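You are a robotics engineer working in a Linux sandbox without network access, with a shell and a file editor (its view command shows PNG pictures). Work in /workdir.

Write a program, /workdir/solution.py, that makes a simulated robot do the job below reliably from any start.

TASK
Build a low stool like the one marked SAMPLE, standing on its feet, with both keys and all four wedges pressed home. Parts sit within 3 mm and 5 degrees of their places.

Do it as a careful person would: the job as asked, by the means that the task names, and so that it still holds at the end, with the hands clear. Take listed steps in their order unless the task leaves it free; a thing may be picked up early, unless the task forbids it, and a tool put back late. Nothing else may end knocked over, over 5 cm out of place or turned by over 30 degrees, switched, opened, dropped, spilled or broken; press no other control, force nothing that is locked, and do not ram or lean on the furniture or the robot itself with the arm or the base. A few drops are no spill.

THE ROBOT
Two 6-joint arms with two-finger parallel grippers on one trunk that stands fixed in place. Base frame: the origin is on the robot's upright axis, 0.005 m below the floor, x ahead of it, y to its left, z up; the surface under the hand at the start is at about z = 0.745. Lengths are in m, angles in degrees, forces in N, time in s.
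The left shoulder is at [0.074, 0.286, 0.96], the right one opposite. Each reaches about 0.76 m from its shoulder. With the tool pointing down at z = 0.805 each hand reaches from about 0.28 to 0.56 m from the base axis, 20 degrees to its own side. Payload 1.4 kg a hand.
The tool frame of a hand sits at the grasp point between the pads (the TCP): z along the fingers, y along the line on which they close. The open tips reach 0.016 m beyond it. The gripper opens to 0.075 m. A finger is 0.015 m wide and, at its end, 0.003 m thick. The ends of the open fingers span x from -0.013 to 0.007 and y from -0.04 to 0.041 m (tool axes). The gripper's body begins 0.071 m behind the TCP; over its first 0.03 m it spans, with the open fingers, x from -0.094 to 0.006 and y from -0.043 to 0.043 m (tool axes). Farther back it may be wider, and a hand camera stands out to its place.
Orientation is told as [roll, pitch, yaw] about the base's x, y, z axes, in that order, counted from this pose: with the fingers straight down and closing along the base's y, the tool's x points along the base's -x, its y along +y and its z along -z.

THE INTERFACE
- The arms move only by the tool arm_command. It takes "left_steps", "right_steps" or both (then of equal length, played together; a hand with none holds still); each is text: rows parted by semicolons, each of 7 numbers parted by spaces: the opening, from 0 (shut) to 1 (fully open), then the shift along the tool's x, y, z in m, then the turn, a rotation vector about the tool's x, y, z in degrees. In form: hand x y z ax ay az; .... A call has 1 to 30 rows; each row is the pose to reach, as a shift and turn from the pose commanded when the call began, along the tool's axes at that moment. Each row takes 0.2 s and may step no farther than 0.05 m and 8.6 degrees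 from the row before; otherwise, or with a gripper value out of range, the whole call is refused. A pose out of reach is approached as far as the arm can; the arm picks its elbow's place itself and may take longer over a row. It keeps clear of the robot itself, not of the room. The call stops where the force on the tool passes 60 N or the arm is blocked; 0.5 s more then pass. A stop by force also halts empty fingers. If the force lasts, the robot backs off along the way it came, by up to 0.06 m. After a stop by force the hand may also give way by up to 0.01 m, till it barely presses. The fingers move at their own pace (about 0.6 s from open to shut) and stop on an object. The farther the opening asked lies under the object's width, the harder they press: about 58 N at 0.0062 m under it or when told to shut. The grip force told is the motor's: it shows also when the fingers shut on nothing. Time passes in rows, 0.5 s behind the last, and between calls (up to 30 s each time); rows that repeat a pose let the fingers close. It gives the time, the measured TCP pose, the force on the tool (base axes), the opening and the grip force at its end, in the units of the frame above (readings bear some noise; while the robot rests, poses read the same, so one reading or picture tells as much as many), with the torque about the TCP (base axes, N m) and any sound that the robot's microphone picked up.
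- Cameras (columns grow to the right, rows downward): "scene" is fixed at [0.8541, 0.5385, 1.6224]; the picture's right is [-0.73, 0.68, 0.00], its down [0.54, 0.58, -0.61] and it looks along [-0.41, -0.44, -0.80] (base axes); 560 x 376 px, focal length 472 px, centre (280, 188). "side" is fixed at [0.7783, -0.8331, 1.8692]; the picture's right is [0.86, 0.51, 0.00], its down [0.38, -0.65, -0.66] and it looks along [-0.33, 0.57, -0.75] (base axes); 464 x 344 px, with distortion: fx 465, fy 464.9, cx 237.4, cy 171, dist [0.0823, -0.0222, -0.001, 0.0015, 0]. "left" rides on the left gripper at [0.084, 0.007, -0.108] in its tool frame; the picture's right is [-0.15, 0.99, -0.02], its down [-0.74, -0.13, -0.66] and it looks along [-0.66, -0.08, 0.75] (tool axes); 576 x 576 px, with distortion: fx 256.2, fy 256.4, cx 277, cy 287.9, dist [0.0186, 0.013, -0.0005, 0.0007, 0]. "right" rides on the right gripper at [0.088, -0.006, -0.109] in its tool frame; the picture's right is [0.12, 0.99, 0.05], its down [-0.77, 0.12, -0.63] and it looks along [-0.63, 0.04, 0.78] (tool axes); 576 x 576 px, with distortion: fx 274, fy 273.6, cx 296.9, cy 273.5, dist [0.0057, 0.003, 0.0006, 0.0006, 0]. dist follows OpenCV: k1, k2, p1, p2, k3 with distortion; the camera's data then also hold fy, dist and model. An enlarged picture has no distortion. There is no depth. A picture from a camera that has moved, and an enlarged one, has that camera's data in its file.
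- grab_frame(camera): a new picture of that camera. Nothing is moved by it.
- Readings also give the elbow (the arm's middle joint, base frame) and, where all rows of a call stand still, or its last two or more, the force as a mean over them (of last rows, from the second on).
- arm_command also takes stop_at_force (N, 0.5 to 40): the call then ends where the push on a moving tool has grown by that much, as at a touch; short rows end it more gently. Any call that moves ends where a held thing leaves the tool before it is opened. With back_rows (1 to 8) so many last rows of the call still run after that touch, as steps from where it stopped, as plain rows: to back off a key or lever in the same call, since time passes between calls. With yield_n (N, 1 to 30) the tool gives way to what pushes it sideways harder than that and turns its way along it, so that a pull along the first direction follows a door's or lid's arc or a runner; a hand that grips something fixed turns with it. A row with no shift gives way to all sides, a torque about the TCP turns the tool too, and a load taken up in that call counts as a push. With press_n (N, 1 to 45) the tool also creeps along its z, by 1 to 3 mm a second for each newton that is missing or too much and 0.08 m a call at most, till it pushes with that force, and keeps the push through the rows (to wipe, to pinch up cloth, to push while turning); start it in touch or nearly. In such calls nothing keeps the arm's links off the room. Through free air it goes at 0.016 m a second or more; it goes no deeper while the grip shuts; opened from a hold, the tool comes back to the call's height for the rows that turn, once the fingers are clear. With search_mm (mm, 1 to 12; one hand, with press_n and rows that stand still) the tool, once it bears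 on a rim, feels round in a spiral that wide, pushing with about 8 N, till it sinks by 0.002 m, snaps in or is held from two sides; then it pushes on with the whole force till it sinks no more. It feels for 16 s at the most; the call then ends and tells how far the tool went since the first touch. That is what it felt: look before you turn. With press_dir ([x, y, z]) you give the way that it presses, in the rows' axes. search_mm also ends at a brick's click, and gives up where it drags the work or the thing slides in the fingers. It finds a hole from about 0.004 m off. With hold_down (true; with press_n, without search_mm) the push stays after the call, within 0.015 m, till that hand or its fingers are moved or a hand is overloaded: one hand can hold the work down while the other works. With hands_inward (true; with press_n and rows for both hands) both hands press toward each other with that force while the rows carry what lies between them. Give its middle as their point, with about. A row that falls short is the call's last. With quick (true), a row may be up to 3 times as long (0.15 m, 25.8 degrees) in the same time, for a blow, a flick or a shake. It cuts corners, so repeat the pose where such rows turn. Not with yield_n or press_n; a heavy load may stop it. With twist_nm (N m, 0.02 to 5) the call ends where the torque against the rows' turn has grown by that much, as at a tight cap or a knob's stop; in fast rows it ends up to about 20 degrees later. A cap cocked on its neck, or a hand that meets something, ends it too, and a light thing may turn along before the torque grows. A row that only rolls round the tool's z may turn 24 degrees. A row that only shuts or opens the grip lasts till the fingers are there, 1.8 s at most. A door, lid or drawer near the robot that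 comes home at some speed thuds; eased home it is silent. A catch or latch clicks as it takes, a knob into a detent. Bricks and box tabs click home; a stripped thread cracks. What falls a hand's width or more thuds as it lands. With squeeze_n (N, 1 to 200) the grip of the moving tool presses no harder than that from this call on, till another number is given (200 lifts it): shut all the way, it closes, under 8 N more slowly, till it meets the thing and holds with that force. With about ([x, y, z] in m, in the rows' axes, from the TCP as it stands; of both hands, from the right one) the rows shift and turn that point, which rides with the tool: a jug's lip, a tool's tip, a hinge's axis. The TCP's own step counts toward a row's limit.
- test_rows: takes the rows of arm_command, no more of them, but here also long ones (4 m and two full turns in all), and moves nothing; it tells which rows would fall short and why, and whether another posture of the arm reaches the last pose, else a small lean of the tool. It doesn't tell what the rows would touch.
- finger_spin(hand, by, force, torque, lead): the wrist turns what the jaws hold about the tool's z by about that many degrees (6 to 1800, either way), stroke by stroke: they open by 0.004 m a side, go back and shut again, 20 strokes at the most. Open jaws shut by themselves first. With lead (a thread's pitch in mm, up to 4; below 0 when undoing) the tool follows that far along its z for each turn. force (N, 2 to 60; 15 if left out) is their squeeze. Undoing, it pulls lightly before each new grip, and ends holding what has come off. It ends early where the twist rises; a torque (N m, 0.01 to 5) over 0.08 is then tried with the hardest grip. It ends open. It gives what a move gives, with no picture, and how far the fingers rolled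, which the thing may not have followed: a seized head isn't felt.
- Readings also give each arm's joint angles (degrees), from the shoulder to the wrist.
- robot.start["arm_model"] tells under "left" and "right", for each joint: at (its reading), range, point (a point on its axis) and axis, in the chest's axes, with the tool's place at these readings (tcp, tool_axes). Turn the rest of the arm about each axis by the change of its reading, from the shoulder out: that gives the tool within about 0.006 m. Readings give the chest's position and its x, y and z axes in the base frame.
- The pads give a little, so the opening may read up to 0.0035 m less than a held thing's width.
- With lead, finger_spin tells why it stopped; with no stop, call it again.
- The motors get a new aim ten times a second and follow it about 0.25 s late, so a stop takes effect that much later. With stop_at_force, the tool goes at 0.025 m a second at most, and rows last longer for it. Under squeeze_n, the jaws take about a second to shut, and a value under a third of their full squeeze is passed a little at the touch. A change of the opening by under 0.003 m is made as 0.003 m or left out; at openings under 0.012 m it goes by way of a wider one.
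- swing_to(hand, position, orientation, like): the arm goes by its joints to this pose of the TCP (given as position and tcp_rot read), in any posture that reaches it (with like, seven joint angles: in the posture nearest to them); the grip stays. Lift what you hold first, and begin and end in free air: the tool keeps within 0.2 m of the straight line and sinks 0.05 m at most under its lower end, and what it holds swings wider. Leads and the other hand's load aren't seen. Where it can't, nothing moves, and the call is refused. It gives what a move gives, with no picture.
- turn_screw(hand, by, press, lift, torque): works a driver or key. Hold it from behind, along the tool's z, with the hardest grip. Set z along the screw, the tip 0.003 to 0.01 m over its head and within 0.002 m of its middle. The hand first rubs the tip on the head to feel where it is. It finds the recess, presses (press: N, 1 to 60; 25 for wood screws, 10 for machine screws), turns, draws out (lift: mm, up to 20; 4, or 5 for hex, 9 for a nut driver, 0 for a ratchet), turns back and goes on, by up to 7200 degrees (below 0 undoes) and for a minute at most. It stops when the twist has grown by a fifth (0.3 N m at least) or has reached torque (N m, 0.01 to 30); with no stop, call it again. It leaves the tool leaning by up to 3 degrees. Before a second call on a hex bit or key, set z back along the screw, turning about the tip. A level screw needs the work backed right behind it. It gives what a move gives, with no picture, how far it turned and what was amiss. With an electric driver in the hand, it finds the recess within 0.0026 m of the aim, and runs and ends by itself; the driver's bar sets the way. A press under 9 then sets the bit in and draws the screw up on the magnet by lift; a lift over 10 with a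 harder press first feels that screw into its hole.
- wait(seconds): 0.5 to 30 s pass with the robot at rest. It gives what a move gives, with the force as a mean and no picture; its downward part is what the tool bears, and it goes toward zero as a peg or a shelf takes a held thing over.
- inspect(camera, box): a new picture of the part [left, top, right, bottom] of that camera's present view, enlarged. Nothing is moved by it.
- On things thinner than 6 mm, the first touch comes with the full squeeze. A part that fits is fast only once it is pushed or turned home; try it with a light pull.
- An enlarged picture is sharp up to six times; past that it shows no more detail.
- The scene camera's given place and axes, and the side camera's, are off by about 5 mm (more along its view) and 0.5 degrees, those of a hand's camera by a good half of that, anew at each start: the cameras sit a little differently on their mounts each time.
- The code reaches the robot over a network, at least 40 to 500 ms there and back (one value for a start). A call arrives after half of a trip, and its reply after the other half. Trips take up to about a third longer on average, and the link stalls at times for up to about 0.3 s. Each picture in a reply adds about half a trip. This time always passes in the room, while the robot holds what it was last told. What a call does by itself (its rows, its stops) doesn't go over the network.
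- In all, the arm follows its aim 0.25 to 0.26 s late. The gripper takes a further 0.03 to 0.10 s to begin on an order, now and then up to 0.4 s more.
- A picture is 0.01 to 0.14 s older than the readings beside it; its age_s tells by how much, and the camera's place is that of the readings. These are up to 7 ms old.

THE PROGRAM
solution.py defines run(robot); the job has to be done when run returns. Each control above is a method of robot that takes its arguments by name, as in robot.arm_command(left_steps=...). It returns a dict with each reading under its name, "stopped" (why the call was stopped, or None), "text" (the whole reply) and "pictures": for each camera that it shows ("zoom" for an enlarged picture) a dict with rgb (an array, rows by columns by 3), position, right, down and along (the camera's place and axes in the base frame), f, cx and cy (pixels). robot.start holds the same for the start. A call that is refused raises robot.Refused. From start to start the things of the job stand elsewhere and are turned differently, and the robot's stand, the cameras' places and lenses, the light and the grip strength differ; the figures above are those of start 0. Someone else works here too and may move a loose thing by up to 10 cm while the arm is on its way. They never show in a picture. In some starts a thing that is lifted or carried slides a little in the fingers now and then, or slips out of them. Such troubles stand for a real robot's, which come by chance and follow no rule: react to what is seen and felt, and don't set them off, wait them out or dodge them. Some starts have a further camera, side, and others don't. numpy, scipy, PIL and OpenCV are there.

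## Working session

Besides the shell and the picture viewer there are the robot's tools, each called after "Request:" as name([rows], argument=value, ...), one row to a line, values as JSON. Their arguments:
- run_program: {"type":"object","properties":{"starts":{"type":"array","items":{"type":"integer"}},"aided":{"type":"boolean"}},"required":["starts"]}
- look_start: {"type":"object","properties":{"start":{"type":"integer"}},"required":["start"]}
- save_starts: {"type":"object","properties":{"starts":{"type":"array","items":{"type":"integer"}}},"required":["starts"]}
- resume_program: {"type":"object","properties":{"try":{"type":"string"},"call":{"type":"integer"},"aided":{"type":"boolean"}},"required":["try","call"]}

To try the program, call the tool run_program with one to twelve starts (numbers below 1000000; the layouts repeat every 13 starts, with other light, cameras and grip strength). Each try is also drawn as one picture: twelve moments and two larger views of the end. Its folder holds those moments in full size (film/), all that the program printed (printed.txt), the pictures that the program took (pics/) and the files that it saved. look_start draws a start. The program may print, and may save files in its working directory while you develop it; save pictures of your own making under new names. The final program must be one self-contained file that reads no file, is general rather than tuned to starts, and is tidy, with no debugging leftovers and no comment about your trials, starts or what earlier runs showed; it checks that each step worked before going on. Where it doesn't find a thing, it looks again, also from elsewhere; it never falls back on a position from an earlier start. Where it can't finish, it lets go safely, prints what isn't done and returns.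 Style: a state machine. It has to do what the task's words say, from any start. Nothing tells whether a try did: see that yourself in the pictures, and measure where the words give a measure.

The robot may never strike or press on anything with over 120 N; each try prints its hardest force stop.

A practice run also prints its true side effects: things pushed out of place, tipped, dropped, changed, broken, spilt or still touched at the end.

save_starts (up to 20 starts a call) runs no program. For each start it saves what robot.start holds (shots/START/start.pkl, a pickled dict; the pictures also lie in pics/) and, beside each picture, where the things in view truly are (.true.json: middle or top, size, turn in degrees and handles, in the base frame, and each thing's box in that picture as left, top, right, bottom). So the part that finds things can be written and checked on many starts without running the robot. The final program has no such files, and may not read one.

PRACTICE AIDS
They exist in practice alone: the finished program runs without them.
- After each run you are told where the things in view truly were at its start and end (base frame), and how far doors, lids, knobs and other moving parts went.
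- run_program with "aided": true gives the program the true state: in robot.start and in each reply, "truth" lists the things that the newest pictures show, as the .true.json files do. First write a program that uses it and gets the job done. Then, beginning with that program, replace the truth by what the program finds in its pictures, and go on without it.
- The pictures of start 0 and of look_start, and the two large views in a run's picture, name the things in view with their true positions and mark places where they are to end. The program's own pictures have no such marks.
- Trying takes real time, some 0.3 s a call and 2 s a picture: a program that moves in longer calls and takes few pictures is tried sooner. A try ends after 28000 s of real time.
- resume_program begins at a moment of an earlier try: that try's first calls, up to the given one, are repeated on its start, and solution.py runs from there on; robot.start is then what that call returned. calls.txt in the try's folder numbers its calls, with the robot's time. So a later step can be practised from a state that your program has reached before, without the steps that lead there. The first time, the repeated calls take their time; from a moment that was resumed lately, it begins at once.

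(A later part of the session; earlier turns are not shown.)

```bash
cd /workdir && wc -l src/* && sed -n 1,420p src/j_job.py
```

```text
   115 src/a_base.py
   122 src/b_shape.py
   116 src/c_parts.py
   449 src/d_vision.py
   266 src/e_arm.py
   336 src/f_rig.py
   290 src/g_find.py
   614 src/h_plan.py
   294 src/i_skill.py
   914 src/j_job.py
  3516 total


# ----------------------------------------------------------------------------
# The job
# ----------------------------------------------------------------------------

# Where the left hand looks round, as x, y, z, yaw and tilt; the right one mirrors it.
TOUR = ((0.38, 0.2, 0.96, 0, 0), (0.38, 0.2, 0.96, 100, -20), (0.3, 0.2, 0.96, 40, 45), (0.3, 0.2, 0.96, -80, 45),
        (0.46, 0.2, 0.96, -120, -20))
# For keys and wedges: how far the hole's rim lies above their place, and the axis along which they fit closely.
HOLES = {"key": (33.4, Y), "wedge": (14, X)}
# The rests from which a part can't be built in, with the degrees by which a hand may roll it toward the next one.
ROLLS = {("foot", 2): (70, 67), ("foot", 1): (55, 45), ("end", 2): (55, 45), ("board", 1): (55, 45),
         ("stretcher", 1): (70, 67), ("key", 1): (90,)}
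# How many states may pass without progress; a setback counts as several.
PATIENCE, SETBACK = 140, 5


class Job:
    """A state machine: each state is a method that returns the next one."""

    def __init__(self, robot):
        self.rig = Rig(robot)
        self.scene = self.rig.scene
        self.finder = Finder(self.rig)
        self.hands = Hands(self.rig)
        self.parts, self.slots = self.finder.parts, make_slots()
        self.planner = self.suspect = None
        self.lost, self.searched, self.refound = {}, [], set()
        self.surveyed = self.sited = self.levelled = self.threaded = False
        self.closings = self.progress = self.stalled = 0

    def run(self, state):
        """Go from state to state. Whatever fails leads to recovery, and a long lack of progress to giving up."""
        while state:
            if DEBUG: DEBUG.state(self, state)
            try:
                state = state()
            except Exception as setback:
                print("Setback in %s: %s" % (state.__name__, setback))
                if DEBUG: DEBUG.setback(self, setback)
                state, self.suspect = self.recover, getattr(setback, "thing", None)
                self.stalled += SETBACK
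            progress = sum(bool(slot.part) + slot.driven for slot in self.slots) + self.sited + self.threaded
            self.stalled = 0 if progress > self.progress else self.stalled + 1
            self.progress = max(progress, self.progress)
            if state and self.stalled > PATIENCE:
                return self.give_up()

    def next_step(self):
        """Check the work so far and choose what to do."""
        if not self.surveyed:
            return self.survey
        self.rig.heard = ""
        self.take_stock()
        slots, slot, arm = self.slots, self.next_slot(), self.carrier()
        if self.finder.missing():
            return self.search
        if self.planner is None:
            return self.measure_bench
        if self.overturned() and not arm:
            return self.tip_part
        if not self.sited:
            return self.choose_site
        if arm:
            fitting = {"end": self.set_end, "stretcher": self.fit_stretcher, "board": self.lay_board,
                       "key": self.start_pin, "wedge": self.start_pin}
            usable = arm.load.kind == slot.kind and arm.fumbles < 3 and self.planner.is_passable(arm, self.way(slot))
            return fitting.get(slot.kind, self.park) if usable else self.park
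        if self.weary_arms():
            return self.change_grip
        if self.litter():
            return self.clear_litter
        if self.strayed_feet():
            return self.reclaim_feet
        if slot in slots[FEET] or self.planner.unready(self.layout()):
            return self.clear_site
        if slots[FIRST].part and not self.threaded:
            if self.planner.holder.load is None:
                return self.bring_near if slot in slots[THREADED] else self.hold_first_end
            if slots[STRETCHER].part and not self.levelled:
                return self.level_stretcher
            if slots[SECOND].part:
                return self.thread_second_end
        if self.proud_pins():
            return self.drive_key if self.proud_pins()[0].kind == "key" else self.drive_wedge
        if self.threaded and self.frame_is_open():
            return self.close_frame
        return self.fetch_part if slot else self.inspect_stool

    # -- where things are and belong -----------------------------------------

    def layout(self):
        return {part: part.world() for part in self.parts}

    def loose_parts(self):
        """The parts that are neither in a rack, nor in a hand, nor in the closed frame."""
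        return [part for part in self.parts if part.parent is self.rig.bench]

    def next_slot(self):
        return next((slot for slot in self.slots if slot.part is None), None)

    def slot_of(self, part):
        return next((slot for slot in self.slots if slot.part is part), None)

    def carrier(self):
        """The arm that holds a part which isn't built in yet."""
        return next((arm for arm in self.rig.arms.values() if arm.load and not self.slot_of(arm.load)), None)

    def home(self, slot, host=None):
        """A slot's pose at the site or, more closely, on the part that fills another slot."""
        scale = self.scene.scale
        return (self.planner.site if host is None else host.part.world() @ inv(host.home(scale))) @ slot.home(scale)

    def seat(self, slot):
        return self.home(slot, slot.host)

    def way(self, slot):
        return self.seat(slot) @ inv(slot.home(self.scene.scale)) @ slot.way(self.scene.scale)

    def upright(self, slot, x=0.0, height=0.0):
        """A slot's pose at the site, shifted along the stool and upward."""
        return self.home(slot) @ self.hands.mm(x, 0, height)

    @staticmethod
    def offset(part, T):
        """Where a part is against a pose, in that pose's axes."""
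        return (inv(T) @ part.world())[:3, 3]

    # -- taking stock --------------------------------------------------------

    def survey(self):
        """Find all things with the fixed cameras, then let each hand look round and learn where it truly is."""
        rig, hands, finder = self.rig, self.hands, self.finder
        for arm in rig.arms.values():
            hands.rest(arm, 0)
        views = [rig.picture(name) for name in (*rig.fixed_cameras, *HANDS)]
        for view in views[:len(rig.fixed_cameras)]:
            finder.find(view)
        hands.compare(views)
        for view in views:
            finder.find(view)
        for arm in rig.arms.values():
            for x, y, z, yaw, tilt in TOUR:
                rig.travel(arm, tool_pose((x, y * arm.side, z), yaw * arm.side, tilt))
                view = rig.picture(arm.hand)
                hands.compare([view])
                finder.find(view)
            hands.rest(arm)
        self.surveyed = True
        return self.next_step

    def take_stock(self):
        """See with the fixed cameras whether the larger things are where they were."""
        def gone(report):
            return [node for node, (share, weight) in report.items() if share < 0.3 and weight > 15]

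        views = [self.rig.picture(name) for name in self.rig.fixed_cameras]
        shifted_things = gone(self.hands.compare(views))
        if shifted_things:
            standing = [node for node in shifted_things if self.rig.bench in node.chain()]
            for node in gone(self.hands.compare(views, standing, 30)):
                self.lose(node)

    def lose(self, part):
        """Mark a part as missing, unless a hand or the closed frame has it."""
        held = [arm.load for arm in self.rig.arms.values()] + list(self.hands.towed)
        framed = [slot.part for slot in self.slots[FRAME] if self.threaded]
        if part in self.parts and part.shape and part not in held + framed:
            if DEBUG: print('!! lost',part.kind,'[%d]'%self.rig.robot.n)
            self.lost[part] = part.parent, part.world()
            self.finder.show(part, False)

    def refile(self, part, parent, last):
        """A part found again keeps its slot only if it is about where it was; one that fell into its hole fills it."""
        if not self.slot_of(part) and self.is_in_hole(part):
            slot, parent = self.next_slot(), self.planner.stool
            slot.part, last = part, pose(part.world()[:3, 3], self.seat(slot)[:3, :3])
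        T = min((part.world() @ flip for flip in FLIPS), key=lambda twin: angle_between(twin, last))
        slot, stayed = self.slot_of(part), is_near(T, last, 0.012, 15)
        if DEBUG: print('!! found',part.kind,'moved %.0f turned %.0f'%(1000*distance(T,last),angle_between(T,last)),'up',T[2,:3]*100,'low %.0f'%(1000*(heights(self.scene.solid(part,T[None]))[0]-self.rig.floor())),'[%d]'%self.rig.robot.n)
        if slot and (stayed or len(self.scene.family(part)) > 1):
            part.parent, part.T = parent, inv(parent.world()) @ T
        elif slot:
            slot.part, slot.pushes, slot.driven = None, 0, False
            self.hands.towed = {foot: end for foot, end in self.hands.towed.items() if end is not part}

    def search(self):
        """Look for a missing thing with all cameras, then from nearer: where it was, where wood shows, and anywhere."""
        rig, hands, finder = self.rig, self.hands, self.finder
        thing = finder.missing()[0]
        shape = SHAPES[thing.kind]
        for arm in rig.free_arms():
            hands.rest(arm)
        views = [rig.picture(name) for name in (*rig.fixed_cameras, *HANDS)]
        hands.compare(views)
        for view in views:
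            self.spot(view)
        last, known = apply(thing.world(), shape.middle * self.scene.scale), thing in self.lost
        spots = [(0.7, np.r_[rig.random.uniform((0.3, -0.5), (0.7, 0.6)), rig.floor()])]
        spots += [(0.0 if self.slot_of(thing) else 0.12, last)] * known
        for _ in range(4):
            if thing.shape:
                break
            spots += [(math.dist(point[:2], last[:2]) if known else -area, point)
                      for view in views for area, point in finder.stray_wood(view, thing.kind)]
            self.searched.append(min(spots, key=self.search_cost)[1])
            if DEBUG: print('  spot',self.searched[-1]*1000,'of',len(spots))
            views = self.search_near(thing, self.searched[-1], 0.08 + 2 * shape.radius)
        for part in [part for part in self.lost if part.shape]:
            self.refile(part, *self.lost.pop(part))
            self.refound.add(part)
        if thing.shape is None:
            raise Setback("the %s can't be found" % thing.kind)
        self.searched = []
        self.check_neighbours(thing)
        return self.next_step

    def search_cost(self, spot):
        """A spot, given as (cost, point), becomes less likely with each search round it."""
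        return spot[0] + 0.4 * sum(math.dist(spot[1], point) < 0.05 for point in self.searched)

    def check_neighbours(self, thing):
        """See whether a thing that has moved has pushed the loose parts beside it."""
        hands, middle = self.hands, self.hands.middle(thing)
        near = [part for part in self.loose_parts()
                if part is not thing and part.shape and math.dist(hands.middle(part), middle) < 0.18]
        views = hands.pictures([], middle, 0.35) if near else []
        report = hands.compare(views, near, 15) if views else {}
        for part in near:
            if is_amiss(report, part):
                self.lose(part)

    def spot(self, view):
        """Look for the missing things in a view, and closely at each lost part that turns up on its own."""
        hands, sought = self.hands, [part for part in self.lost if part.shape is None]
        self.finder.find(view, self.lost)
        for part in sought:
            if part.shape and part.parent is self.rig.bench and self.scene.family(part) == [part]:
                views = hands.pictures([], hands.middle(part), 3 * part.shape.radius) or [view]
                self.finder.confirm(part, views)
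                hands.compare(views)

    def search_near(self, thing, point, span):
        """Look for a thing round a point from several sides; return the hands' wide views."""
        outlines, views, wide = {}, [], []
        for views in self.hands.look_round(point, span):
            self.hands.compare(views)
            self.spot(views[0])
            if thing.shape:
                break
            outlines.update({tuple(view.camera.world()[:3, 3].round(1)): view.frozen() for view in views})
            wide.append(views[0].frozen())
        if thing.shape is None and thing in self.parts and views:
            self.finder.find_fallen(thing, list(outlines.values()), views, point)
            if thing.shape:
                self.hands.compare(views, [thing])
        return wide

    # -- setbacks ------------------------------------------------------------

    def recover(self):
        self.levelled = False
        for arm in self.rig.arms.values():
            self.free_hand(arm)
        if self.closings:
            self.hands.unsettle(self.planner.stool, 5)
        self.lose(self.suspect)
        return self.next_step

    def free_hand(self, arm):
        """Find out what a hand still holds, and get it clear of the work."""
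        rig, hands, part = self.rig, self.hands, arm.load
        rig.relax(arm)
        held = arm.width > arm.gripped - 0.004
        if part is None:
            if rig.room(arm, [arm.joints()], arm.width, rig.things())[0] < 0.015:
                hands.withdraw(arm)
        elif part.kind in PINS and (self.slot_of(part) or (held and self.has_entered(arm))):
            self.leave_pin(arm)
        elif held:
            hands.back_out(arm)
        else:
            hands.let_slip(arm)
            self.lose(part)
            hands.withdraw(arm)

    def park(self):
        """Set a load down that can't be used as it is held."""
        arm = self.carrier()
        part = arm.load
        self.hands.shed(arm, self.planner.parking(arm))
        self.lose(part)
        return self.next_step

    def give_up(self):
        """Let go of everything safely and tell what isn't done."""
        def let_go(arm):
            if arm is self.carrier():
                self.hands.shed(arm, self.planner.parking(arm))
            elif arm.load:
                (self.leave_pin if arm.load.kind in PINS else self.leave_end)(arm)

        def retire(arm):
            if arm.load is None:
                self.hands.rest(arm)

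        for step, arm in itertools.product((self.free_hand, let_go, let_go, retire), self.rig.arms.values()):
            try:
                step(arm)
            except Exception as setback:
                print("Setback in letting go: %s" % setback)
        self.report()

    def report(self):
        def is_off(slot):
            T = self.home(slot, self.slots[STRETCHER]) if self.threaded else self.home(slot)
            return not is_near(slot.part.world(), T, 0.003, 5)

        faults = {"not found": self.finder.missing(),
                  "not built in": [slot for slot in self.slots if slot.part is None],
                  "not pressed home": self.proud_pins(),
                  "not in its place": [slot for slot in self.slots if slot.part and is_off(slot)]}
        lines = ["%s: %s" % (fault, ", ".join(thing.kind for thing in things))
                 for fault, things in faults.items() if things]
        print("Not done; %s." % "; ".join(lines) if lines else "Done: the stool is built.")

    # -- bringing parts ------------------------------------------------------

    def measure_bench(self):
        edge = self.finder.near_edge([self.rig.picture(name) for name in self.rig.fixed_cameras])
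        self.planner = Planner(self.rig, self.parts, self.slots, edge)
        return self.tip_part if self.overturned() else self.choose_site

    def overturned(self):
        return [part for part in self.loose_parts() if (part.kind, rest_of(part.kind, part.world())) in ROLLS]

    def tip_part(self):
        """Roll a part that lies on a wrong face onto the next one, with both hands free for that."""
        planner, part = self.planner, self.overturned()[0]
        if planner.holder.load:
            self.leave_end(planner.holder)
        rolls = ROLLS[part.kind, rest_of(part.kind, part.world())]
        plan = planner.tipping(part, self.layout(), rolls) or planner.tug(part, self.layout())
        if plan is None:
            return self.drag_part
        self.hands.move(part, plan)
        return self.next_step

    def cornered(self):
        """The larger parts on the bench that no hand can take as they lie."""
        loose = [part for part in self.parts if part.kind in LOOSE and not self.slot_of(part)]
        return [part for part in loose if self.planner.is_cornered(part, self.layout())]

    def try_dragging(self, part):
        plan = None if is_on_end(part.kind, part.world()) else self.planner.drag(part)
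        if plan:
            self.hands.drag(part, plan)
            self.lose(part)
        return plan is not None

    def drag_part(self):
        """Draw a part that no hand can take into the open."""
        parts = self.overturned() or self.cornered() + self.supply(self.next_slot())
        if not any(map(self.try_dragging, parts)):
            raise Setback("no %s can be brought to its place" % parts[0].kind)
        return self.next_step

    def choose_site(self):
        self.sited = self.planner.choose_site() is not None
        if not self.sited and not self.cornered():
            raise Setback("there is no place to build the stool")
        return self.clear_site if self.sited else self.drag_part

    def clear_site(self):
        """Move one part off the site or one foot onto it."""
        feet = self.slots[FEET]
        move = self.planner.next_move(self.layout(), {slot.part: slot for slot in feet if slot.part})
        if move is None:
            if not self.slots[FIRST].part:
                self.sited, feet[0].part, feet[1].part = False, None, None
            if self.cornered():
                return self.drag_part
            raise Setback("the site can't be cleared")
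        part, slot, plan = move
        self.hands.move(part, plan)
        if slot and distance(part.world(), plan.way[-1]) < 0.008:
            slot.part = part
        return self.next_step

    def litter(self):
        """The parts that have turned up on the site or on top of other things."""
        return [part for part in self.loose_parts()
                if part in self.refound and not self.slot_of(part) and self.planner.is_in_the_way(part)]

    def clear_litter(self):
        """Put such a part aside or draw it into the open; one that no hand can get at has to wait."""
        planner, part = self.planner, self.litter()[0]
        plan = planner.aside(part, self.layout(), planner.goals(part.kind)[:1]) or planner.tug(part, self.layout())
        if plan:
            self.hands.move(part, plan)
        elif planner.holder.load:
            self.leave_end(planner.holder)
        elif not self.try_dragging(part):
            self.refound.remove(part)
        return self.next_step

    def strayed_feet(self):
        """The slots whose foot has been pushed off its place before its end came."""
        bare = [end.host for end in (self.slots[FIRST], self.slots[SECOND]) if end.host.part and not end.part]
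        return [slot for slot in bare if not is_near(slot.part.world(), self.home(slot), 0.015, 12)]

    def reclaim_feet(self):
        for slot in self.strayed_feet():
            slot.part = None
        return self.clear_site

    def supply(self, slot):
        return self.planner.supply(slot.kind, [part for part in self.parts if not self.slot_of(part)])
```

```bash
cd /workdir && cat src/h_plan.py
```

```text
# ----------------------------------------------------------------------------
# Choosing grasps, the building site and places to put parts aside
# ----------------------------------------------------------------------------

PAD = np.array([0.0015, 0.0, 0.010])
SPARE = 66  # how many millimetres the first end is drawn out till the second one stands
MOVE = 2.5  # the cost of putting a part down and taking it up again


def both_ways(*values):
    return sorted({sign * value for value in values for sign in (1, -1)})


# For each kind: the axis on which the fingers close, the width there, and the pads' places with their costs.
PINCHES = {
    "foot": [(0, 42, [((0, y, 7), (y / 45) ** 2) for y in both_ways(0, 20, 40, 60)])],
    "board": [(1, 56, [((x, 0, 7), (x / 45) ** 2) for x in both_ways(0, 25, 50, 75, 120)])],
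    "stretcher": [(1, 24, [((x, 0, 20), (x / 60) ** 2) for x in both_ways(0, 25, 50, 70, 125)])],
    "end": [(0, 20, [((0, y, 90), (y / 45) ** 2) for y in both_ways(0, 25, 48)]),
            (1, 30, [((0, y, 121), 1.2) for y in both_ways(34)])],
    "key": [(1, 10, [((0, 0, 55), 0.0)]), (0, 16.5, [((0, 0, 57), 1.0)])],
    "wedge": [(0, 19, [((0, 0, 28), 0.0)]), (1, 6.6, [((0, 0, 31), 6.0)])],
}
# The same for parts that have fallen over.
FALLEN_PINCHES = {
    **PINCHES,
    "foot": [(2, 24, [((-11, y, 12), (y / 30) ** 2) for y in both_ways(0, 25, 50)]),
             (0, 42, [((0, y, 4), (y / 30) ** 2) for y in both_ways(0, 25, 50)])],
    "board": [(2, 18, [((x, 16, 9), (x / 30) ** 2) for x in both_ways(0, 25, 50, 75)])],
    "stretcher": [(2, 44, [((x, 8, 22), (x / 30) ** 2) for x in both_ways(0, 25, 50, 75)])],
    "end": [(0, 20, [((0, 52, z), (z / 45 - 1.2) ** 2) for z in (15, 54, 93)]),
            (1, 50.6, [((-3, y, z), 0.0) for y in both_ways(37.7) for z in (49, 59)]),
            (2, 56.6, [((-5, y, 10.3), 1.0) for y in both_ways(0, 4)]),
            (1, 70, [((0, 0, -8), 1.2)]), PINCHES["end"][1]],
}
TILTS = (-30, -15, 0, 8, 16, 24, 32, 40, 46, 52)
FLIPS = (np.eye(4), HALF_TURN)

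# The degrees that the joints and the metres that the hand should have to spare: as a rule, and at a pinch.
Margin = collections.namedtuple("Margin", "leeway room")
MARGINS = Margin(2.5, 0.001), Margin(0.5, -0.0012)

Grasps = collections.namedtuple("Grasps", "T width cost")
Plan = collections.namedtuple("Plan", "arm flip grasp width opening way")


@functools.lru_cache(maxsize=64)
def make_grasps(kind, scale, rest):
    """Tool poses in the frame of a part that rests in some way, with the widths between the pads and the costs."""
    found, fingers = [], {side: finger_shape(side) for side in (1, -1)}
    lie = lying_pose(SHAPES[kind], scale, RESTS[kind][rest])
    clear = 0.0023 if rest and kind in PINS else 0.0038

    def is_free(T, opening):
        jaws = (Solid(finger, 1.0, T[None] @ pose(side * opening / 2 * Y)) for side, finger in fingers.items())
        return all(clearances(jaw, [Solid(SHAPES[kind], scale, lie)], 0.002) > 0.0015 for jaw in jaws)

    for axis, width, places in (FALLEN_PINCHES if rest else PINCHES)[kind]:
        if abs(lie[2, axis]) < 0.5:
            for (point, cost), side, tilt in itertools.product(places, (0, 180), TILTS + (-38,) * (rest > 0)):
                yaw = side + 90 * (abs(lie[0, axis]) > 0.5)
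                T = tool_pose(apply(lie, np.array(point) * scale / 1000), yaw, tilt) @ pose(-PAD)
                T = lifted(T, max(clear - apply(T, fingers[1].corners)[:, 2].min(), 0))
                if not rest or (tilt < 50 and is_free(T, width * scale / 1000 + 0.012)):
                    found.append((inv(lie) @ T, width * scale / 1000, cost + (tilt / 32) ** 2))
    return Grasps(*(np.array([row[i] for row in found]).reshape(shape) for i, shape in enumerate(((-1, 4, 4), -1, -1))))


def make_pokes(kind):
    """Tool poses that put the shut fingertips on a key's or wedge's head; a key's height shows only from its side."""
    found = []
    for yaw, tilt, x in itertools.product((0, 90, 180, 270), TILTS, (0, -3, 3)):
        tip = (0.0015 + 0.0055 * np.sign(tilt), 0, 0.016)
        T = tool_pose((x / 1000, 0, 0), yaw, tilt) @ pose(np.negative(tip))
        found.append((T, 0.0, (x / 6) ** 2 + (tilt / 32) ** 2 + 20 * (kind == "key" and yaw in (0, 180))))
    return Grasps(*map(np.array, zip(*found)))


def make_touches():
    """Tool poses that put the lowest point of the shut fingertips on the origin, leaning in any way."""
    found = []
    for yaw, tilt, roll in itertools.product(range(0, 360, 20), range(-30, 46, 15), both_ways(0, 18, 36, 50)):
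        T = tool_pose((0, 0, 0), yaw, tilt) @ pose(R=rot(X, roll))
        tip = (0.0015, 0, 0.016) - np.sign(T[2, :3].round(2)) * (0.0055, 0.0022, 0)
        found.append((T @ pose(-tip), 0.0, (tilt ** 2 + roll ** 2) / 45 ** 2))
    return Grasps(*map(np.array, zip(*found)))


def make_clamps():
    """Tool poses that put the open fingers astride the origin, closing along x."""
    found = [(tool_pose((0, 0, 0), yaw, tilt) @ pose(-PAD), 0.056, (tilt / 32) ** 2)
             for yaw in (90, 270) for tilt in TILTS]
    return Grasps(*map(np.array, zip(*found)))


class Slot:
    """A place in the stool, in millimetres, with the offsets along which its part comes and the slot that hosts it."""

    def __init__(self, kind, place, *offsets, lean=0.0, host=None):
        self.kind, self.place, self.offsets, self.part = kind, np.array(place, float), np.array(offsets, float), None
        self.lean, self.host, self.pushes, self.limit, self.driven = lean, host, 0, 0.0, False

    def home(self, scale):
        return pose(self.place * scale / 1000, rot(Y, self.lean))

    def way(self, scale):
        return np.array([self.home(scale) @ pose(offset * scale / 1000) for offset in self.offsets])


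def make_slots():
    """The stool's places in the order of building."""
    feet = [Slot("foot", (x, 0, 0), (0, 0, 40), (0, 0, 0)) for x in (-95, 95)]
    first = Slot("end", (-95, 0, 24), (0, 0, 35), (0, 0, 0), host=feet[0])
    stretcher = Slot("stretcher", (0, 0, 56), (6, 0, 10), (-SPARE, 0, 0))
    second = Slot("end", (95, 0, 24), (0, 0, 35), (-24, 0, 0), (0, 0, 0), host=feet[1])
    keys = [Slot("key", (109.8 * side, 0, 59.6), (0, 0, 44), (0, 0, 24), lean=3.6 * side, host=stretcher)
            for side in (-1, 1)]
    boards = [Slot("board", (0, y, 134), (0, 0, 32), (0, 0, 0)) for y in (-34, 34)]
    wedges = [Slot("wedge", (end.place[0], y, 138), (0, 0, 24), (0, 0, 6), host=end)
              for end in (first, second) for y in (-34, 34)]
    return [*feet, first, stretcher, second, *keys, *boards, *wedges]


# Where the slots stand in that order. The threaded ones are filled while the first end is held.
FIRST, STRETCHER, SECOND = 2, 3, 4
FEET, FRAME, THREADED, KEYS, WEDGES = slice(2), slice(5), slice(3, 5), slice(5, 7), slice(9, 13)


def flat_poses(x, y, z, yaw):
    poses = np.tile(np.eye(4), (len(x), 1, 1))
    poses[:, :3, :3] = Rotation.from_rotvec(np.outer(yaw, Z), degrees=True).as_matrix()
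    poses[:, 0, 3], poses[:, 1, 3], poses[:, 2, 3] = x, y, z
    return poses


def is_on_end(kind, T):
    """Whether a part at a pose stands on its tip or stub, as it does in its rack."""
    return kind not in LOOSE and tilt_of(T) < 45


def way_down(spot):
    return np.array([lifted(spot, 0.04), spot])


def patch(low, high):
    """Points that cover a rectangle on the bench."""
    x, y = np.meshgrid(*(np.linspace(a, b, int((b - a) / 0.015) + 2) for a, b in zip(low[:2], high[:2])))
    return np.column_stack([x.ravel(), y.ravel(), np.zeros(x.size)])


def plan_gaps(points, poses, solids):
    """For each pose, how far the points stay from some solids as seen from above."""
    cell, origin = 0.002, WORK_AREA[0] - 0.2
    grid = np.ones(((WORK_AREA[1] + 0.2 - origin) / cell).astype(int)[::-1], np.uint8)
    for shape, size, T in solids:
        corners = (apply(T, shape.corners * size)[:, :2] - origin) / cell
        cv2.fillConvexPoly(grid, cv2.convexHull(corners.round().astype(np.int32)), 0)
    moved = points @ poses[:, :2, :3].transpose(0, 2, 1) + poses[:, None, :2, 3]
    return lookup(cv2.distanceTransform(grid, cv2.DIST_L2, 5), (moved - origin) / cell).min(1) * cell


class Planner:
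    def __init__(self, rig, parts, slots, edge):
        self.rig, self.scene, self.parts, self.slots, self.edge = rig, rig.scene, parts, slots, edge
        racked = np.mean([part.world()[:3, 3] for part in parts if part.kind not in LOOSE], axis=0)
        self.holder, self.builder = (rig.arms[hand] for hand in (HANDS if racked[1] < 0 else HANDS[::-1]))
        across = [apply(inv(edge) @ T, shape.corners * size)[:, 0] for shape, size, T in rig.things()]
        self.span = np.concatenate(across).min() - 0.03, np.concatenate(across).max() + 0.08
        self.stool = self.scene.add(Node("stool", rig.bench, np.eye(4)), 0, 0)
        self.holding = []

    @property
    def site(self):
        return self.stool.world()

    def grasps(self, kind, T=WORLD):
        return make_grasps(kind, round(self.scene.scale, 3), rest_of(kind, T))

    def solid(self, kind, T):
        return Solid(SHAPES[kind], self.scene.scale, T)

    def arms_for(self, kind):
        return [self.builder] if kind in ("end", "stretcher") else [self.builder, self.holder]

    # -- grasps --------------------------------------------------------------

    def opening_for(self, arm, start, grasp, width, obstacles, margin):
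        """How far to open the fingers to come down freely on a grasp, or None."""
        path = inverse(arm.hand, np.array([lifted(start @ grasp, h) for h in (0, 0.012, 0.025, 0.045)]))
        for slack in (0.02, 0.012):
            opening = min(width + slack, FULL_OPENING)
            if self.rig.room(arm, path, opening, obstacles, limit=0.003).min() > 0.0015 + margin.room / 2:
                return opening
        return None

    def choose(self, kind, start, way, arms, obstacles, wary=(), margin=MARGINS[0], flips=FLIPS):
        """The easiest plan to take a part, either way round, from a pose along a way; None if there is none.

        The arm stays clear of the obstacles, and well clear of the wary ones."""
        grasps, options = self.grasps(kind, start), []
        for arm, flip in itertools.product(arms, flips):
            poses = np.array([start, lifted(start, 0.045), *way @ flip])
            strains = arm.strain(poses[:, None] @ grasps.T, margin.leeway)
            costs = grasps.cost + strains[:2].max(0) + strains[2:].max(0)
            options += [(cost, arm, flip, flip @ T, width)
                        for cost, T, width in zip(costs, grasps.T, grasps.width) if np.isfinite(cost)]
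        best, around = (np.inf, None), [*obstacles, *wary, self.solid(kind, start)]
        for cost, arm, flip, grasp, width in sorted(options, key=lambda option: option[0])[:150]:
            path = inverse(arm.hand, way @ grasp)
            if cost < best[0] and self.rig.room(arm, path, width + 0.008, obstacles, limit=0.002).min() > margin.room:
                opening = self.opening_for(arm, start @ flip, grasp, width, around, margin)
                gap = min(clearances(body, wary, 0.05).min() for body, _ in arm.bodies(path, width + 0.02))
                if opening and gap > 0.009 + 3 * margin.room and cost + 40 * (0.05 - gap) < best[0]:
                    best = cost + 40 * (0.05 - gap), Plan(arm, flip, grasp, width, opening, way)
        return best[1]

    def approach(self, grasps, way, obstacles):
        """The easiest plan for an empty hand to follow a way in one of some poses."""
        for margin in MARGINS:
            strains = {arm: arm.strain(way[:, None] @ grasps.T, margin.leeway).max(0) for arm in self.rig.free_arms()}
            options = [(cost + strain, arm, T, width) for arm in strains
                       for strain, T, width, cost in zip(strains[arm], *grasps) if np.isfinite(strain)]
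            for _, arm, T, width in sorted(options, key=lambda option: option[0]):
                path = inverse(arm.hand, way @ T)
                if self.rig.room(arm, path, width, obstacles, limit=0.003).min() > 0.0015 + margin.room:
                    return Plan(arm, np.eye(4), T, width, width, way)
        raise Setback("no hand can get at a key or wedge")

    def hand_costs(self, arm, grasps, poses, obstacles, slack):
        """The costs of grasps, infinite where the hand alone would touch obstacles at one of a part's poses."""
        costs = grasps.cost.copy()
        for width in np.unique(grasps.width):
            own = np.flatnonzero(grasps.width == width)
            for body, extra in arm.hand_bodies((poses[:, None] @ grasps.T[own]).reshape(-1, 4, 4), width + slack):
                gaps = np.minimum(clearances(body, obstacles, 0.006), heights(body) - self.rig.floor()) - extra
                costs[own[gaps.reshape(len(poses), -1).min(0) < 0.0015]] = np.inf
        return costs

    def taking_costs(self, arm, kind, start, obstacles):
        """The costs of each grasp on a part that lies at a pose among obstacles."""
        grasps, poses = self.grasps(kind, start), np.array([start, lifted(start, 0.02), lifted(start, 0.045)])
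        return (self.hand_costs(arm, grasps, poses, obstacles + [self.solid(kind, start)], 0.012)
                + arm.strain(poses[::2, None] @ grasps.T).max(0))

    @staticmethod
    def lying_costs(arm, grasps, spots):
        """The costs of each grasp on a part at each of some free spots."""
        return grasps.cost + np.maximum(*(arm.strain(lifted(spots, h)[:, None] @ grasps.T) for h in (0, 0.045)))

    def twins(self, kind):
        """For each grasp, the one that it becomes when the part is turned by half a turn."""
        T = self.grasps(kind).T
        return np.abs((HALF_TURN @ T)[:, None] - T).sum((2, 3)).argmin(1)

    # -- the stages of the job, as they should come --------------------------

    def built(self, slot, site):
        """The solids of the stool just before a slot is filled."""
        scale, count = self.scene.scale, self.slots.index(slot)
        drawn = pose(-SPARE * scale / 1000 * X) if count in (STRETCHER, SECOND) else np.eye(4)
        return [self.solid(other.kind, site @ (drawn if other.place[0] <= 0 else np.eye(4)) @ other.home(scale))
                for other in self.slots[:count]]

    def supply(self, kind, parts):
        """The parts of a kind in the order of their use, which begins on the holder's side."""
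        shoulder = self.holder.links[0].T
        return sorted((part for part in parts if part.kind == kind), key=lambda part: distance(part.world(), shoulder))

    def waiting(self, slot, layout, part=None):
        """The solids around the stool just before a slot is filled, with the parts lying as a layout tells."""
        count = self.slots.index(slot)
        kinds = {other.kind for other in self.slots[count:]}
        gone = [other.part for other in self.slots[:count]] + [part]
        return self.rig.things(self.parts) + [self.solid(other.kind, T) for other, T in layout.items()
< truncated lines 277-380 >
...part], slot, racked)), None)
                if DEBUG and not part: print('  no delivery',slot.kind,slot.place)
                if part is None:
                    return False
                del racked[part]
        placed = {}
        for _ in range(12):
            if len(placed) == 2 and not self.unready(layout):
                return True
            move = self.next_move(layout, placed)
            if move is None:
                if DEBUG: print('  stuck',[p.kind for p in self.unready(layout)],len(placed))
                return False
            part, slot, plan = move
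            layout[part] = plan.way[-1]
            if DEBUG: print('  move',part.kind,plan.arm.hand,'slot' if slot else 'aside',plan.way[-1][:2,3].round(2),round(yaw_of(plan.way[-1])),'tilt',round(180-tilt_of(plan.grasp)),'at',apply(plan.grasp,PAD)*1000); getattr(self,'log',[]).append((part,plan.way[-1]))
            if slot:
                placed[part] = slot
        return False

    # -- readying the loose parts --------------------------------------------

    def zone_solid(self):
        return Solid(Shape([box(*(self.zone().T.ravel() * 1000))], creases=False), 1.0, self.site)

    def goals(self, kind):
        return [slot for slot in self.slots if slot.kind == kind and slot.part is None]

    def footprint(self, kind, T):
        """Points in a part's frame that cover what it covers of the bench at a pose."""
        R = resting(kind, T)
        corners = SHAPES[kind].corners @ R.T * self.scene.scale
        return patch(corners.min(0), corners.max(0)) @ R

    def is_on_site(self, kind, T):
        return plan_gaps(self.footprint(kind, T), T[None], [self.zone_solid()])[0] < 0.012

    def is_in_the_way(self, part):
        """Whether a part lies or leans on another thing, or lies on the site without being a foot."""
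        kind, T = part.kind, part.world()
        lean, height = tilt_of(T @ pose(R=resting(kind, T).T)), heights(self.solid(kind, T[None]))[0] - self.rig.floor()
        return lean > 5 or height > 0.005 or (kind != "foot" and self.is_on_site(kind, T))

    def is_ready(self, part, T, layout, slots):
        """Whether a part lying at a pose is off the site and can later be taken from there to any of some slots."""
        return not self.is_on_site(part.kind, T) and all(self.delivery(part, T, slot, layout) for slot in slots)

    def unready(self, layout):
        """The boards and the stretcher that have to be moved before the first end is stood up."""
        return [part for part, T in layout.items() if part.kind in ("board", "stretcher") and not self.slots[FIRST].part
                and not self.is_ready(part, T, layout, self.goals(part.kind))]

    def next_move(self, layout, placed):
        """The next (part, slot or None, plan) that clears the site or sets a foot on it; None if there is none."""
        unready = sorted(self.unready(layout), key=lambda part: part.kind != "stretcher")
        for part in unready:
            plan = self.aside(part, layout, self.goals(part.kind))
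            if plan:
                return part, None, plan
        feet = [part for part in layout if part.kind == "foot" and part not in placed]
        for part in unready + feet:
            plan = self.tug(part, layout)
            if plan:
                return part, None, plan
        slots = [slot for slot in self.slots[FEET] if slot not in placed.values()]
        for slot, part in itertools.product(slots, feet):
            way, others = self.site @ slot.way(self.scene.scale), self.waiting(self.slots[0], layout, part)
            if clearances(self.solid("foot", way[-1:]), others, 0.01)[0] > 0.008:
                plan = self.choose("foot", layout[part], way, self.rig.free_arms(), others, self.rig.busy())
                if plan:
                    return part, slot, plan
        for part in feet:
            plan = self.aside(part, layout, slots)
            if plan:
                return part, None, plan
        return None

    def free_spots(self, kind, T, others):
        """Poses on the bench for a part lying as it does at a pose, with their crowding and their gap to the site."""
        lie = lying_pose(SHAPES[kind], self.scene.scale, resting(kind, T))
        x, y, yaw = np.random.default_rng(2).uniform((0.2, -0.75, 0), (0.7, 0.75, 360), (12000, 3)).T
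        spots, outline = flat_poses(x, y, self.rig.floor(), yaw) @ lie, self.footprint(kind, T)
        room = np.minimum(plan_gaps(outline, spots, others), self.on_bench(outline, spots) + 0.005)
        spots, room = spots[room > 0.018][:2500], room[room > 0.018][:2500]
        return spots, 0.05 / np.minimum(room, 0.08), plan_gaps(outline, spots, [self.zone_solid()])

    def parking(self, arm):
        """A free place on which a hand can set its load down as it lay; failing that, the one that it came from."""
        part = arm.load
        spots, crowding, off_site = self.free_spots(part.kind, arm.source, self.rig.things() + self.rig.partner(arm))
        tools = spots @ inv(part.T)
        costs = crowding + (off_site < 0.02) + np.maximum(arm.strain(tools), arm.strain(lifted(tools, 0.04)))
        usable = (index for index in np.argsort(costs)[:100] if np.isfinite(costs[index]))
        return next((spots[index] for index in usable if self.is_passable(arm, spots[[index]])), arm.source)

    def is_passable(self, arm, way):
        """Whether a hand can take its load along a way as it holds it now."""
        tools = way @ inv(arm.load.T)
        return (arm.leeway(tools).min() > -1
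                and self.rig.room(arm, inverse(arm.hand, tools), arm.gripped, self.rig.things()).min() > -0.003)

    def aside(self, part, layout, slots):
        """A plan that puts a part where it can later be taken to its slot, or a step nearer to that."""
        scale, kind, start = self.scene.scale, part.kind, layout[part]
        grasps, arms = self.grasps(kind, start), self.rig.free_arms()
        if not len(grasps.T) or (is_on_end(kind, start) and kind != "key"):
            return None
        others, margin = self.waiting(self.slots[0], layout, part), MARGINS[rest_of(kind, start) > 0]
        spots, crowding, off_site = self.free_spots(kind, start, others)
        lying = {arm: self.lying_costs(arm, grasps, spots) for arm in self.rig.arms.values()}
        bring = np.min([(lying[arm] + self.taking_costs(arm, kind, start, others)).min(1) for arm in arms], axis=0)
        onward = []
        for slot in slots:
            around, options = self.built(slot, self.site) + self.holding * (slot in self.slots[THREADED]), []
            for arm, flip in itertools.product(self.arms_for(kind), FLIPS):
                way = self.site @ slot.way(scale) @ flip
                placing = self.hand_costs(arm, grasps, way, around, 0.008) + arm.strain(way[:, None] @ grasps.T).max(0)
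                options.append((lying[arm] + placing).min(1))
            onward.append(np.min(options, axis=0))
        if kind == "foot":
            later = np.min(onward, axis=0) + crowding
        else:
            nearness = np.where(off_site > 0.022, 0.05 / np.maximum(off_site, 0.01), np.inf)
            later = np.max(onward, axis=0) + crowding + nearness
        for hops in range(4):
            costs = bring + later
            for index in np.argsort(costs)[:25]:
                spot = spots[index]
                if np.isfinite(costs[index]) and (kind == "foot" or hops or self.is_ready(part, spot, layout, slots)):
                    plan = self.choose(kind, start, way_down(spot), arms, others, self.rig.busy(), margin)
                    if plan:
                        return plan
            by_grasp = {arm: (lying[arm] + later[:, None]).min(0, initial=np.inf) for arm in arms}
            later = crowding + np.min([(lying[arm] + by_grasp[arm]).min(1) for arm in arms], axis=0)
        return None

    def rolled_ways(self, kind, start, others, roll):
        """Ways that set a part down rolled by some degrees toward its next face, and each arm's costs per grasp."""
        grasps, arms = self.grasps(kind, start), self.rig.free_arms()
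        after, before = (pose(R=RESTS[kind][rest_of(kind, start) - back]) for back in (roll > 0, 0))
        spots, crowding, off_site = self.free_spots(kind, after, others)
        onward = np.min([self.lying_costs(arm, self.grasps(kind, after), spots).min(1) for arm in arms], axis=0)
        spots = spots @ inv(after) @ blend(before, after, roll / 90)
        spots = lifted(spots, self.rig.floor() + 0.001 - heights(self.solid(kind, spots)).min(initial=1))
        ways = spots[:, None] @ np.array([pose(0.045 * before[2, :3]), np.eye(4)])
        return ways, {arm: (onward + crowding + MOVE * (off_site < 0.03))[:, None]
                      + self.hand_costs(arm, grasps, spots[:1], [], 0.002)
                      + arm.strain(ways[:, :, None] @ grasps.T).max(1) for arm in arms}

    def tipping(self, part, layout, rolls):
        """A plan that rolls a part by one of some angles; failing that, one that lays it where it can be rolled."""
        kind, start, others = part.kind, layout[part], self.waiting(self.slots[0], layout, part)
        rolling, later = {}, 0.0
        for roll in (*rolls, 0):
            ways, placing = self.rolled_ways(kind, start, others, roll)
            if roll:
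                rolling = {arm: costs.min(0) for arm, costs in placing.items()}
            else:
                later = np.min([(placing[arm] + rolling[arm]).min(1, initial=40) for arm in placing], axis=0)
            options = []
            for arm in placing:
                costs = (self.taking_costs(arm, kind, start, others) + placing[arm]).min(1) + later
                options += [(cost, arm, way) for cost, way in zip(costs, ways) if np.isfinite(cost)]
            if DEBUG: print('  tip options',roll,len(options),np.sort([o[0] for o in options])[:5])
            for _, arm, way in sorted(options, key=lambda option: option[0])[:60]:
                plan = self.choose(kind, start, way, [arm], others, self.rig.busy(), MARGINS[1], FLIPS[:1])
                if plan:
                    return plan
        return None

    def is_cornered(self, part, layout):
        """Whether no free hand can take a part squarely as it lies."""
        others = self.waiting(self.slots[0], layout, part)
        return not any(np.isfinite(self.taking_costs(arm, part.kind, layout[part], others)).any()
                       for arm in self.rig.free_arms())

    def tug(self, part, layout):
        """For a part that no hand can take squarely: a plan to take it askew, so that the closing fingers turn it."""
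        if not self.is_cornered(part, layout):
            return None
        kind, start, arms = part.kind, layout[part], self.rig.free_arms()
        grasps, others = self.grasps(kind, start), self.waiting(self.slots[0], layout, part)
        options = []
        for arm, skew, (grasp, width, cost) in itertools.product(arms, both_ways(10, 20, 30), zip(*grasps)):
            pivot = apply(start @ grasp, PAD)
            swung = np.array([pose(pivot, rot(Z, share * skew)) @ pose(-pivot) @ start for share in (0.3, 0.65, 1)])
            strain = arm.strain(np.array([swung[-1], lifted(swung[-1], 0.045)]) @ grasp).max()
            if np.isfinite(strain):
                options.append((cost + strain + (skew / 20) ** 2, arm, swung, grasp, width))
        for _, arm, swung, grasp, width in sorted(options, key=lambda option: option[0]):
            path = inverse(arm.hand, np.array([lifted(swung[-1] @ grasp, h) for h in (0, 0.012, 0.025, 0.045)]))
            if (self.rig.room(arm, path, FULL_OPENING, others + [self.solid(kind, start)], limit=0.003).min() > 0.002
                    and clearances(self.solid(kind, swung), others, 0.01).min() > 0.006):
                inward = unit((arm.shoulder - start[:3, 3]) * (1, 1, 0))
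                spots = np.array([shifted(swung[-1], pull * inward) for pull in (0.06, 0.03, 0.0)])
                free = ((clearances(self.solid(kind, spots), others, 0.02) > 0.018)
                        & (self.on_bench(self.footprint(kind, start), spots) > 0))
                spot = spots[free.argmax() if free.any() else -1]
                return Plan(arm, inv(start) @ swung[-1], grasp, width, FULL_OPENING, way_down(spot))
        return None

    def crown(self, kind, T):
        """A point on top of a part at a pose, near its middle but well off its holes."""
        shape, scale = SHAPES[kind], self.scene.scale
        eye, reach = apply(T, shape.middle * scale) + Z, min(shape.radius / 10, 0.007)
        for offset in sorted(itertools.product(both_ways(0, 0.025, 0.05), repeat=2), key=np.linalg.norm):
            rays = (*offset, -1) + reach * np.array([0 * X, X, -X, Y, -Y])
            depths = shape.cast(apply(inv(T), eye) / scale, rays @ T[:3, :3] / scale)[0]
            if depths.max() < depths.min() + 0.01:
                return eye + depths[0] * rays[0]
        raise Setback("the %s offers no face to the fingertips" % kind)

    def drag(self, part):
        """For a part that no hand can take at all: a plan to draw it into the open under the shut fingertips."""
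        rig, kind, start = self.rig, part.kind, part.world()
        others, outline, arms = rig.things([part]), self.footprint(kind, start), rig.free_arms()
        touches, crown, options = make_touches(), pose(self.crown(kind, start)), []
        touching = {arm: self.hand_costs(arm, touches, crown[None], others, 0.0) for arm in arms}
        tools = inv(start) @ crown @ touches.T
        for heading, count in itertools.product(range(0, 360, 15), (4, 7, 11, 16)):
            way = np.array([shifted(start, 0.01 * step * rot(Z, heading) @ X) for step in range(count)])
            gaps, inside = clearances(self.solid(kind, way), others, 0.003), self.on_bench(outline, way)[-1]
            before, after = np.minimum(plan_gaps(outline, way[[0, -1]], others), 0.05)
            fall = crown[2, 3] - rig.ground(crown[:3, 3] + (way[-1] - start)[:3, 3])
            if gaps.min() > gaps[0] - 0.002 and inside > 0.01 and (fall < 0.08 or kind not in PINS):
                taking = min(self.taking_costs(arm, kind, way[-1], others).min(initial=np.inf) for arm in arms)
                for arm in arms if np.isfinite(taking) or after > before + 0.005 else ():
                    costs = (min(taking, 12) + 0.1 / (after + 0.005) + 0.08 * count + touching[arm]
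                             + arm.strain(way[[0, -1], None] @ tools).max(0))
                    options += [(cost, arm, T, way) for cost, T in zip(costs, tools) if np.isfinite(cost)]
        for _, arm, T, way in sorted(options, key=lambda option: option[0]):
            paths = (inverse(arm.hand, poses @ T) for poses in (way_down(way[-1]), way, lifted(way, 0.012)))
            if all(rig.room(arm, path, 0.0, others, limit=0.003).min() > 0.002 for path in paths):
                return Plan(arm, np.eye(4), T, 0.0, 0.0, way)
        return None
```

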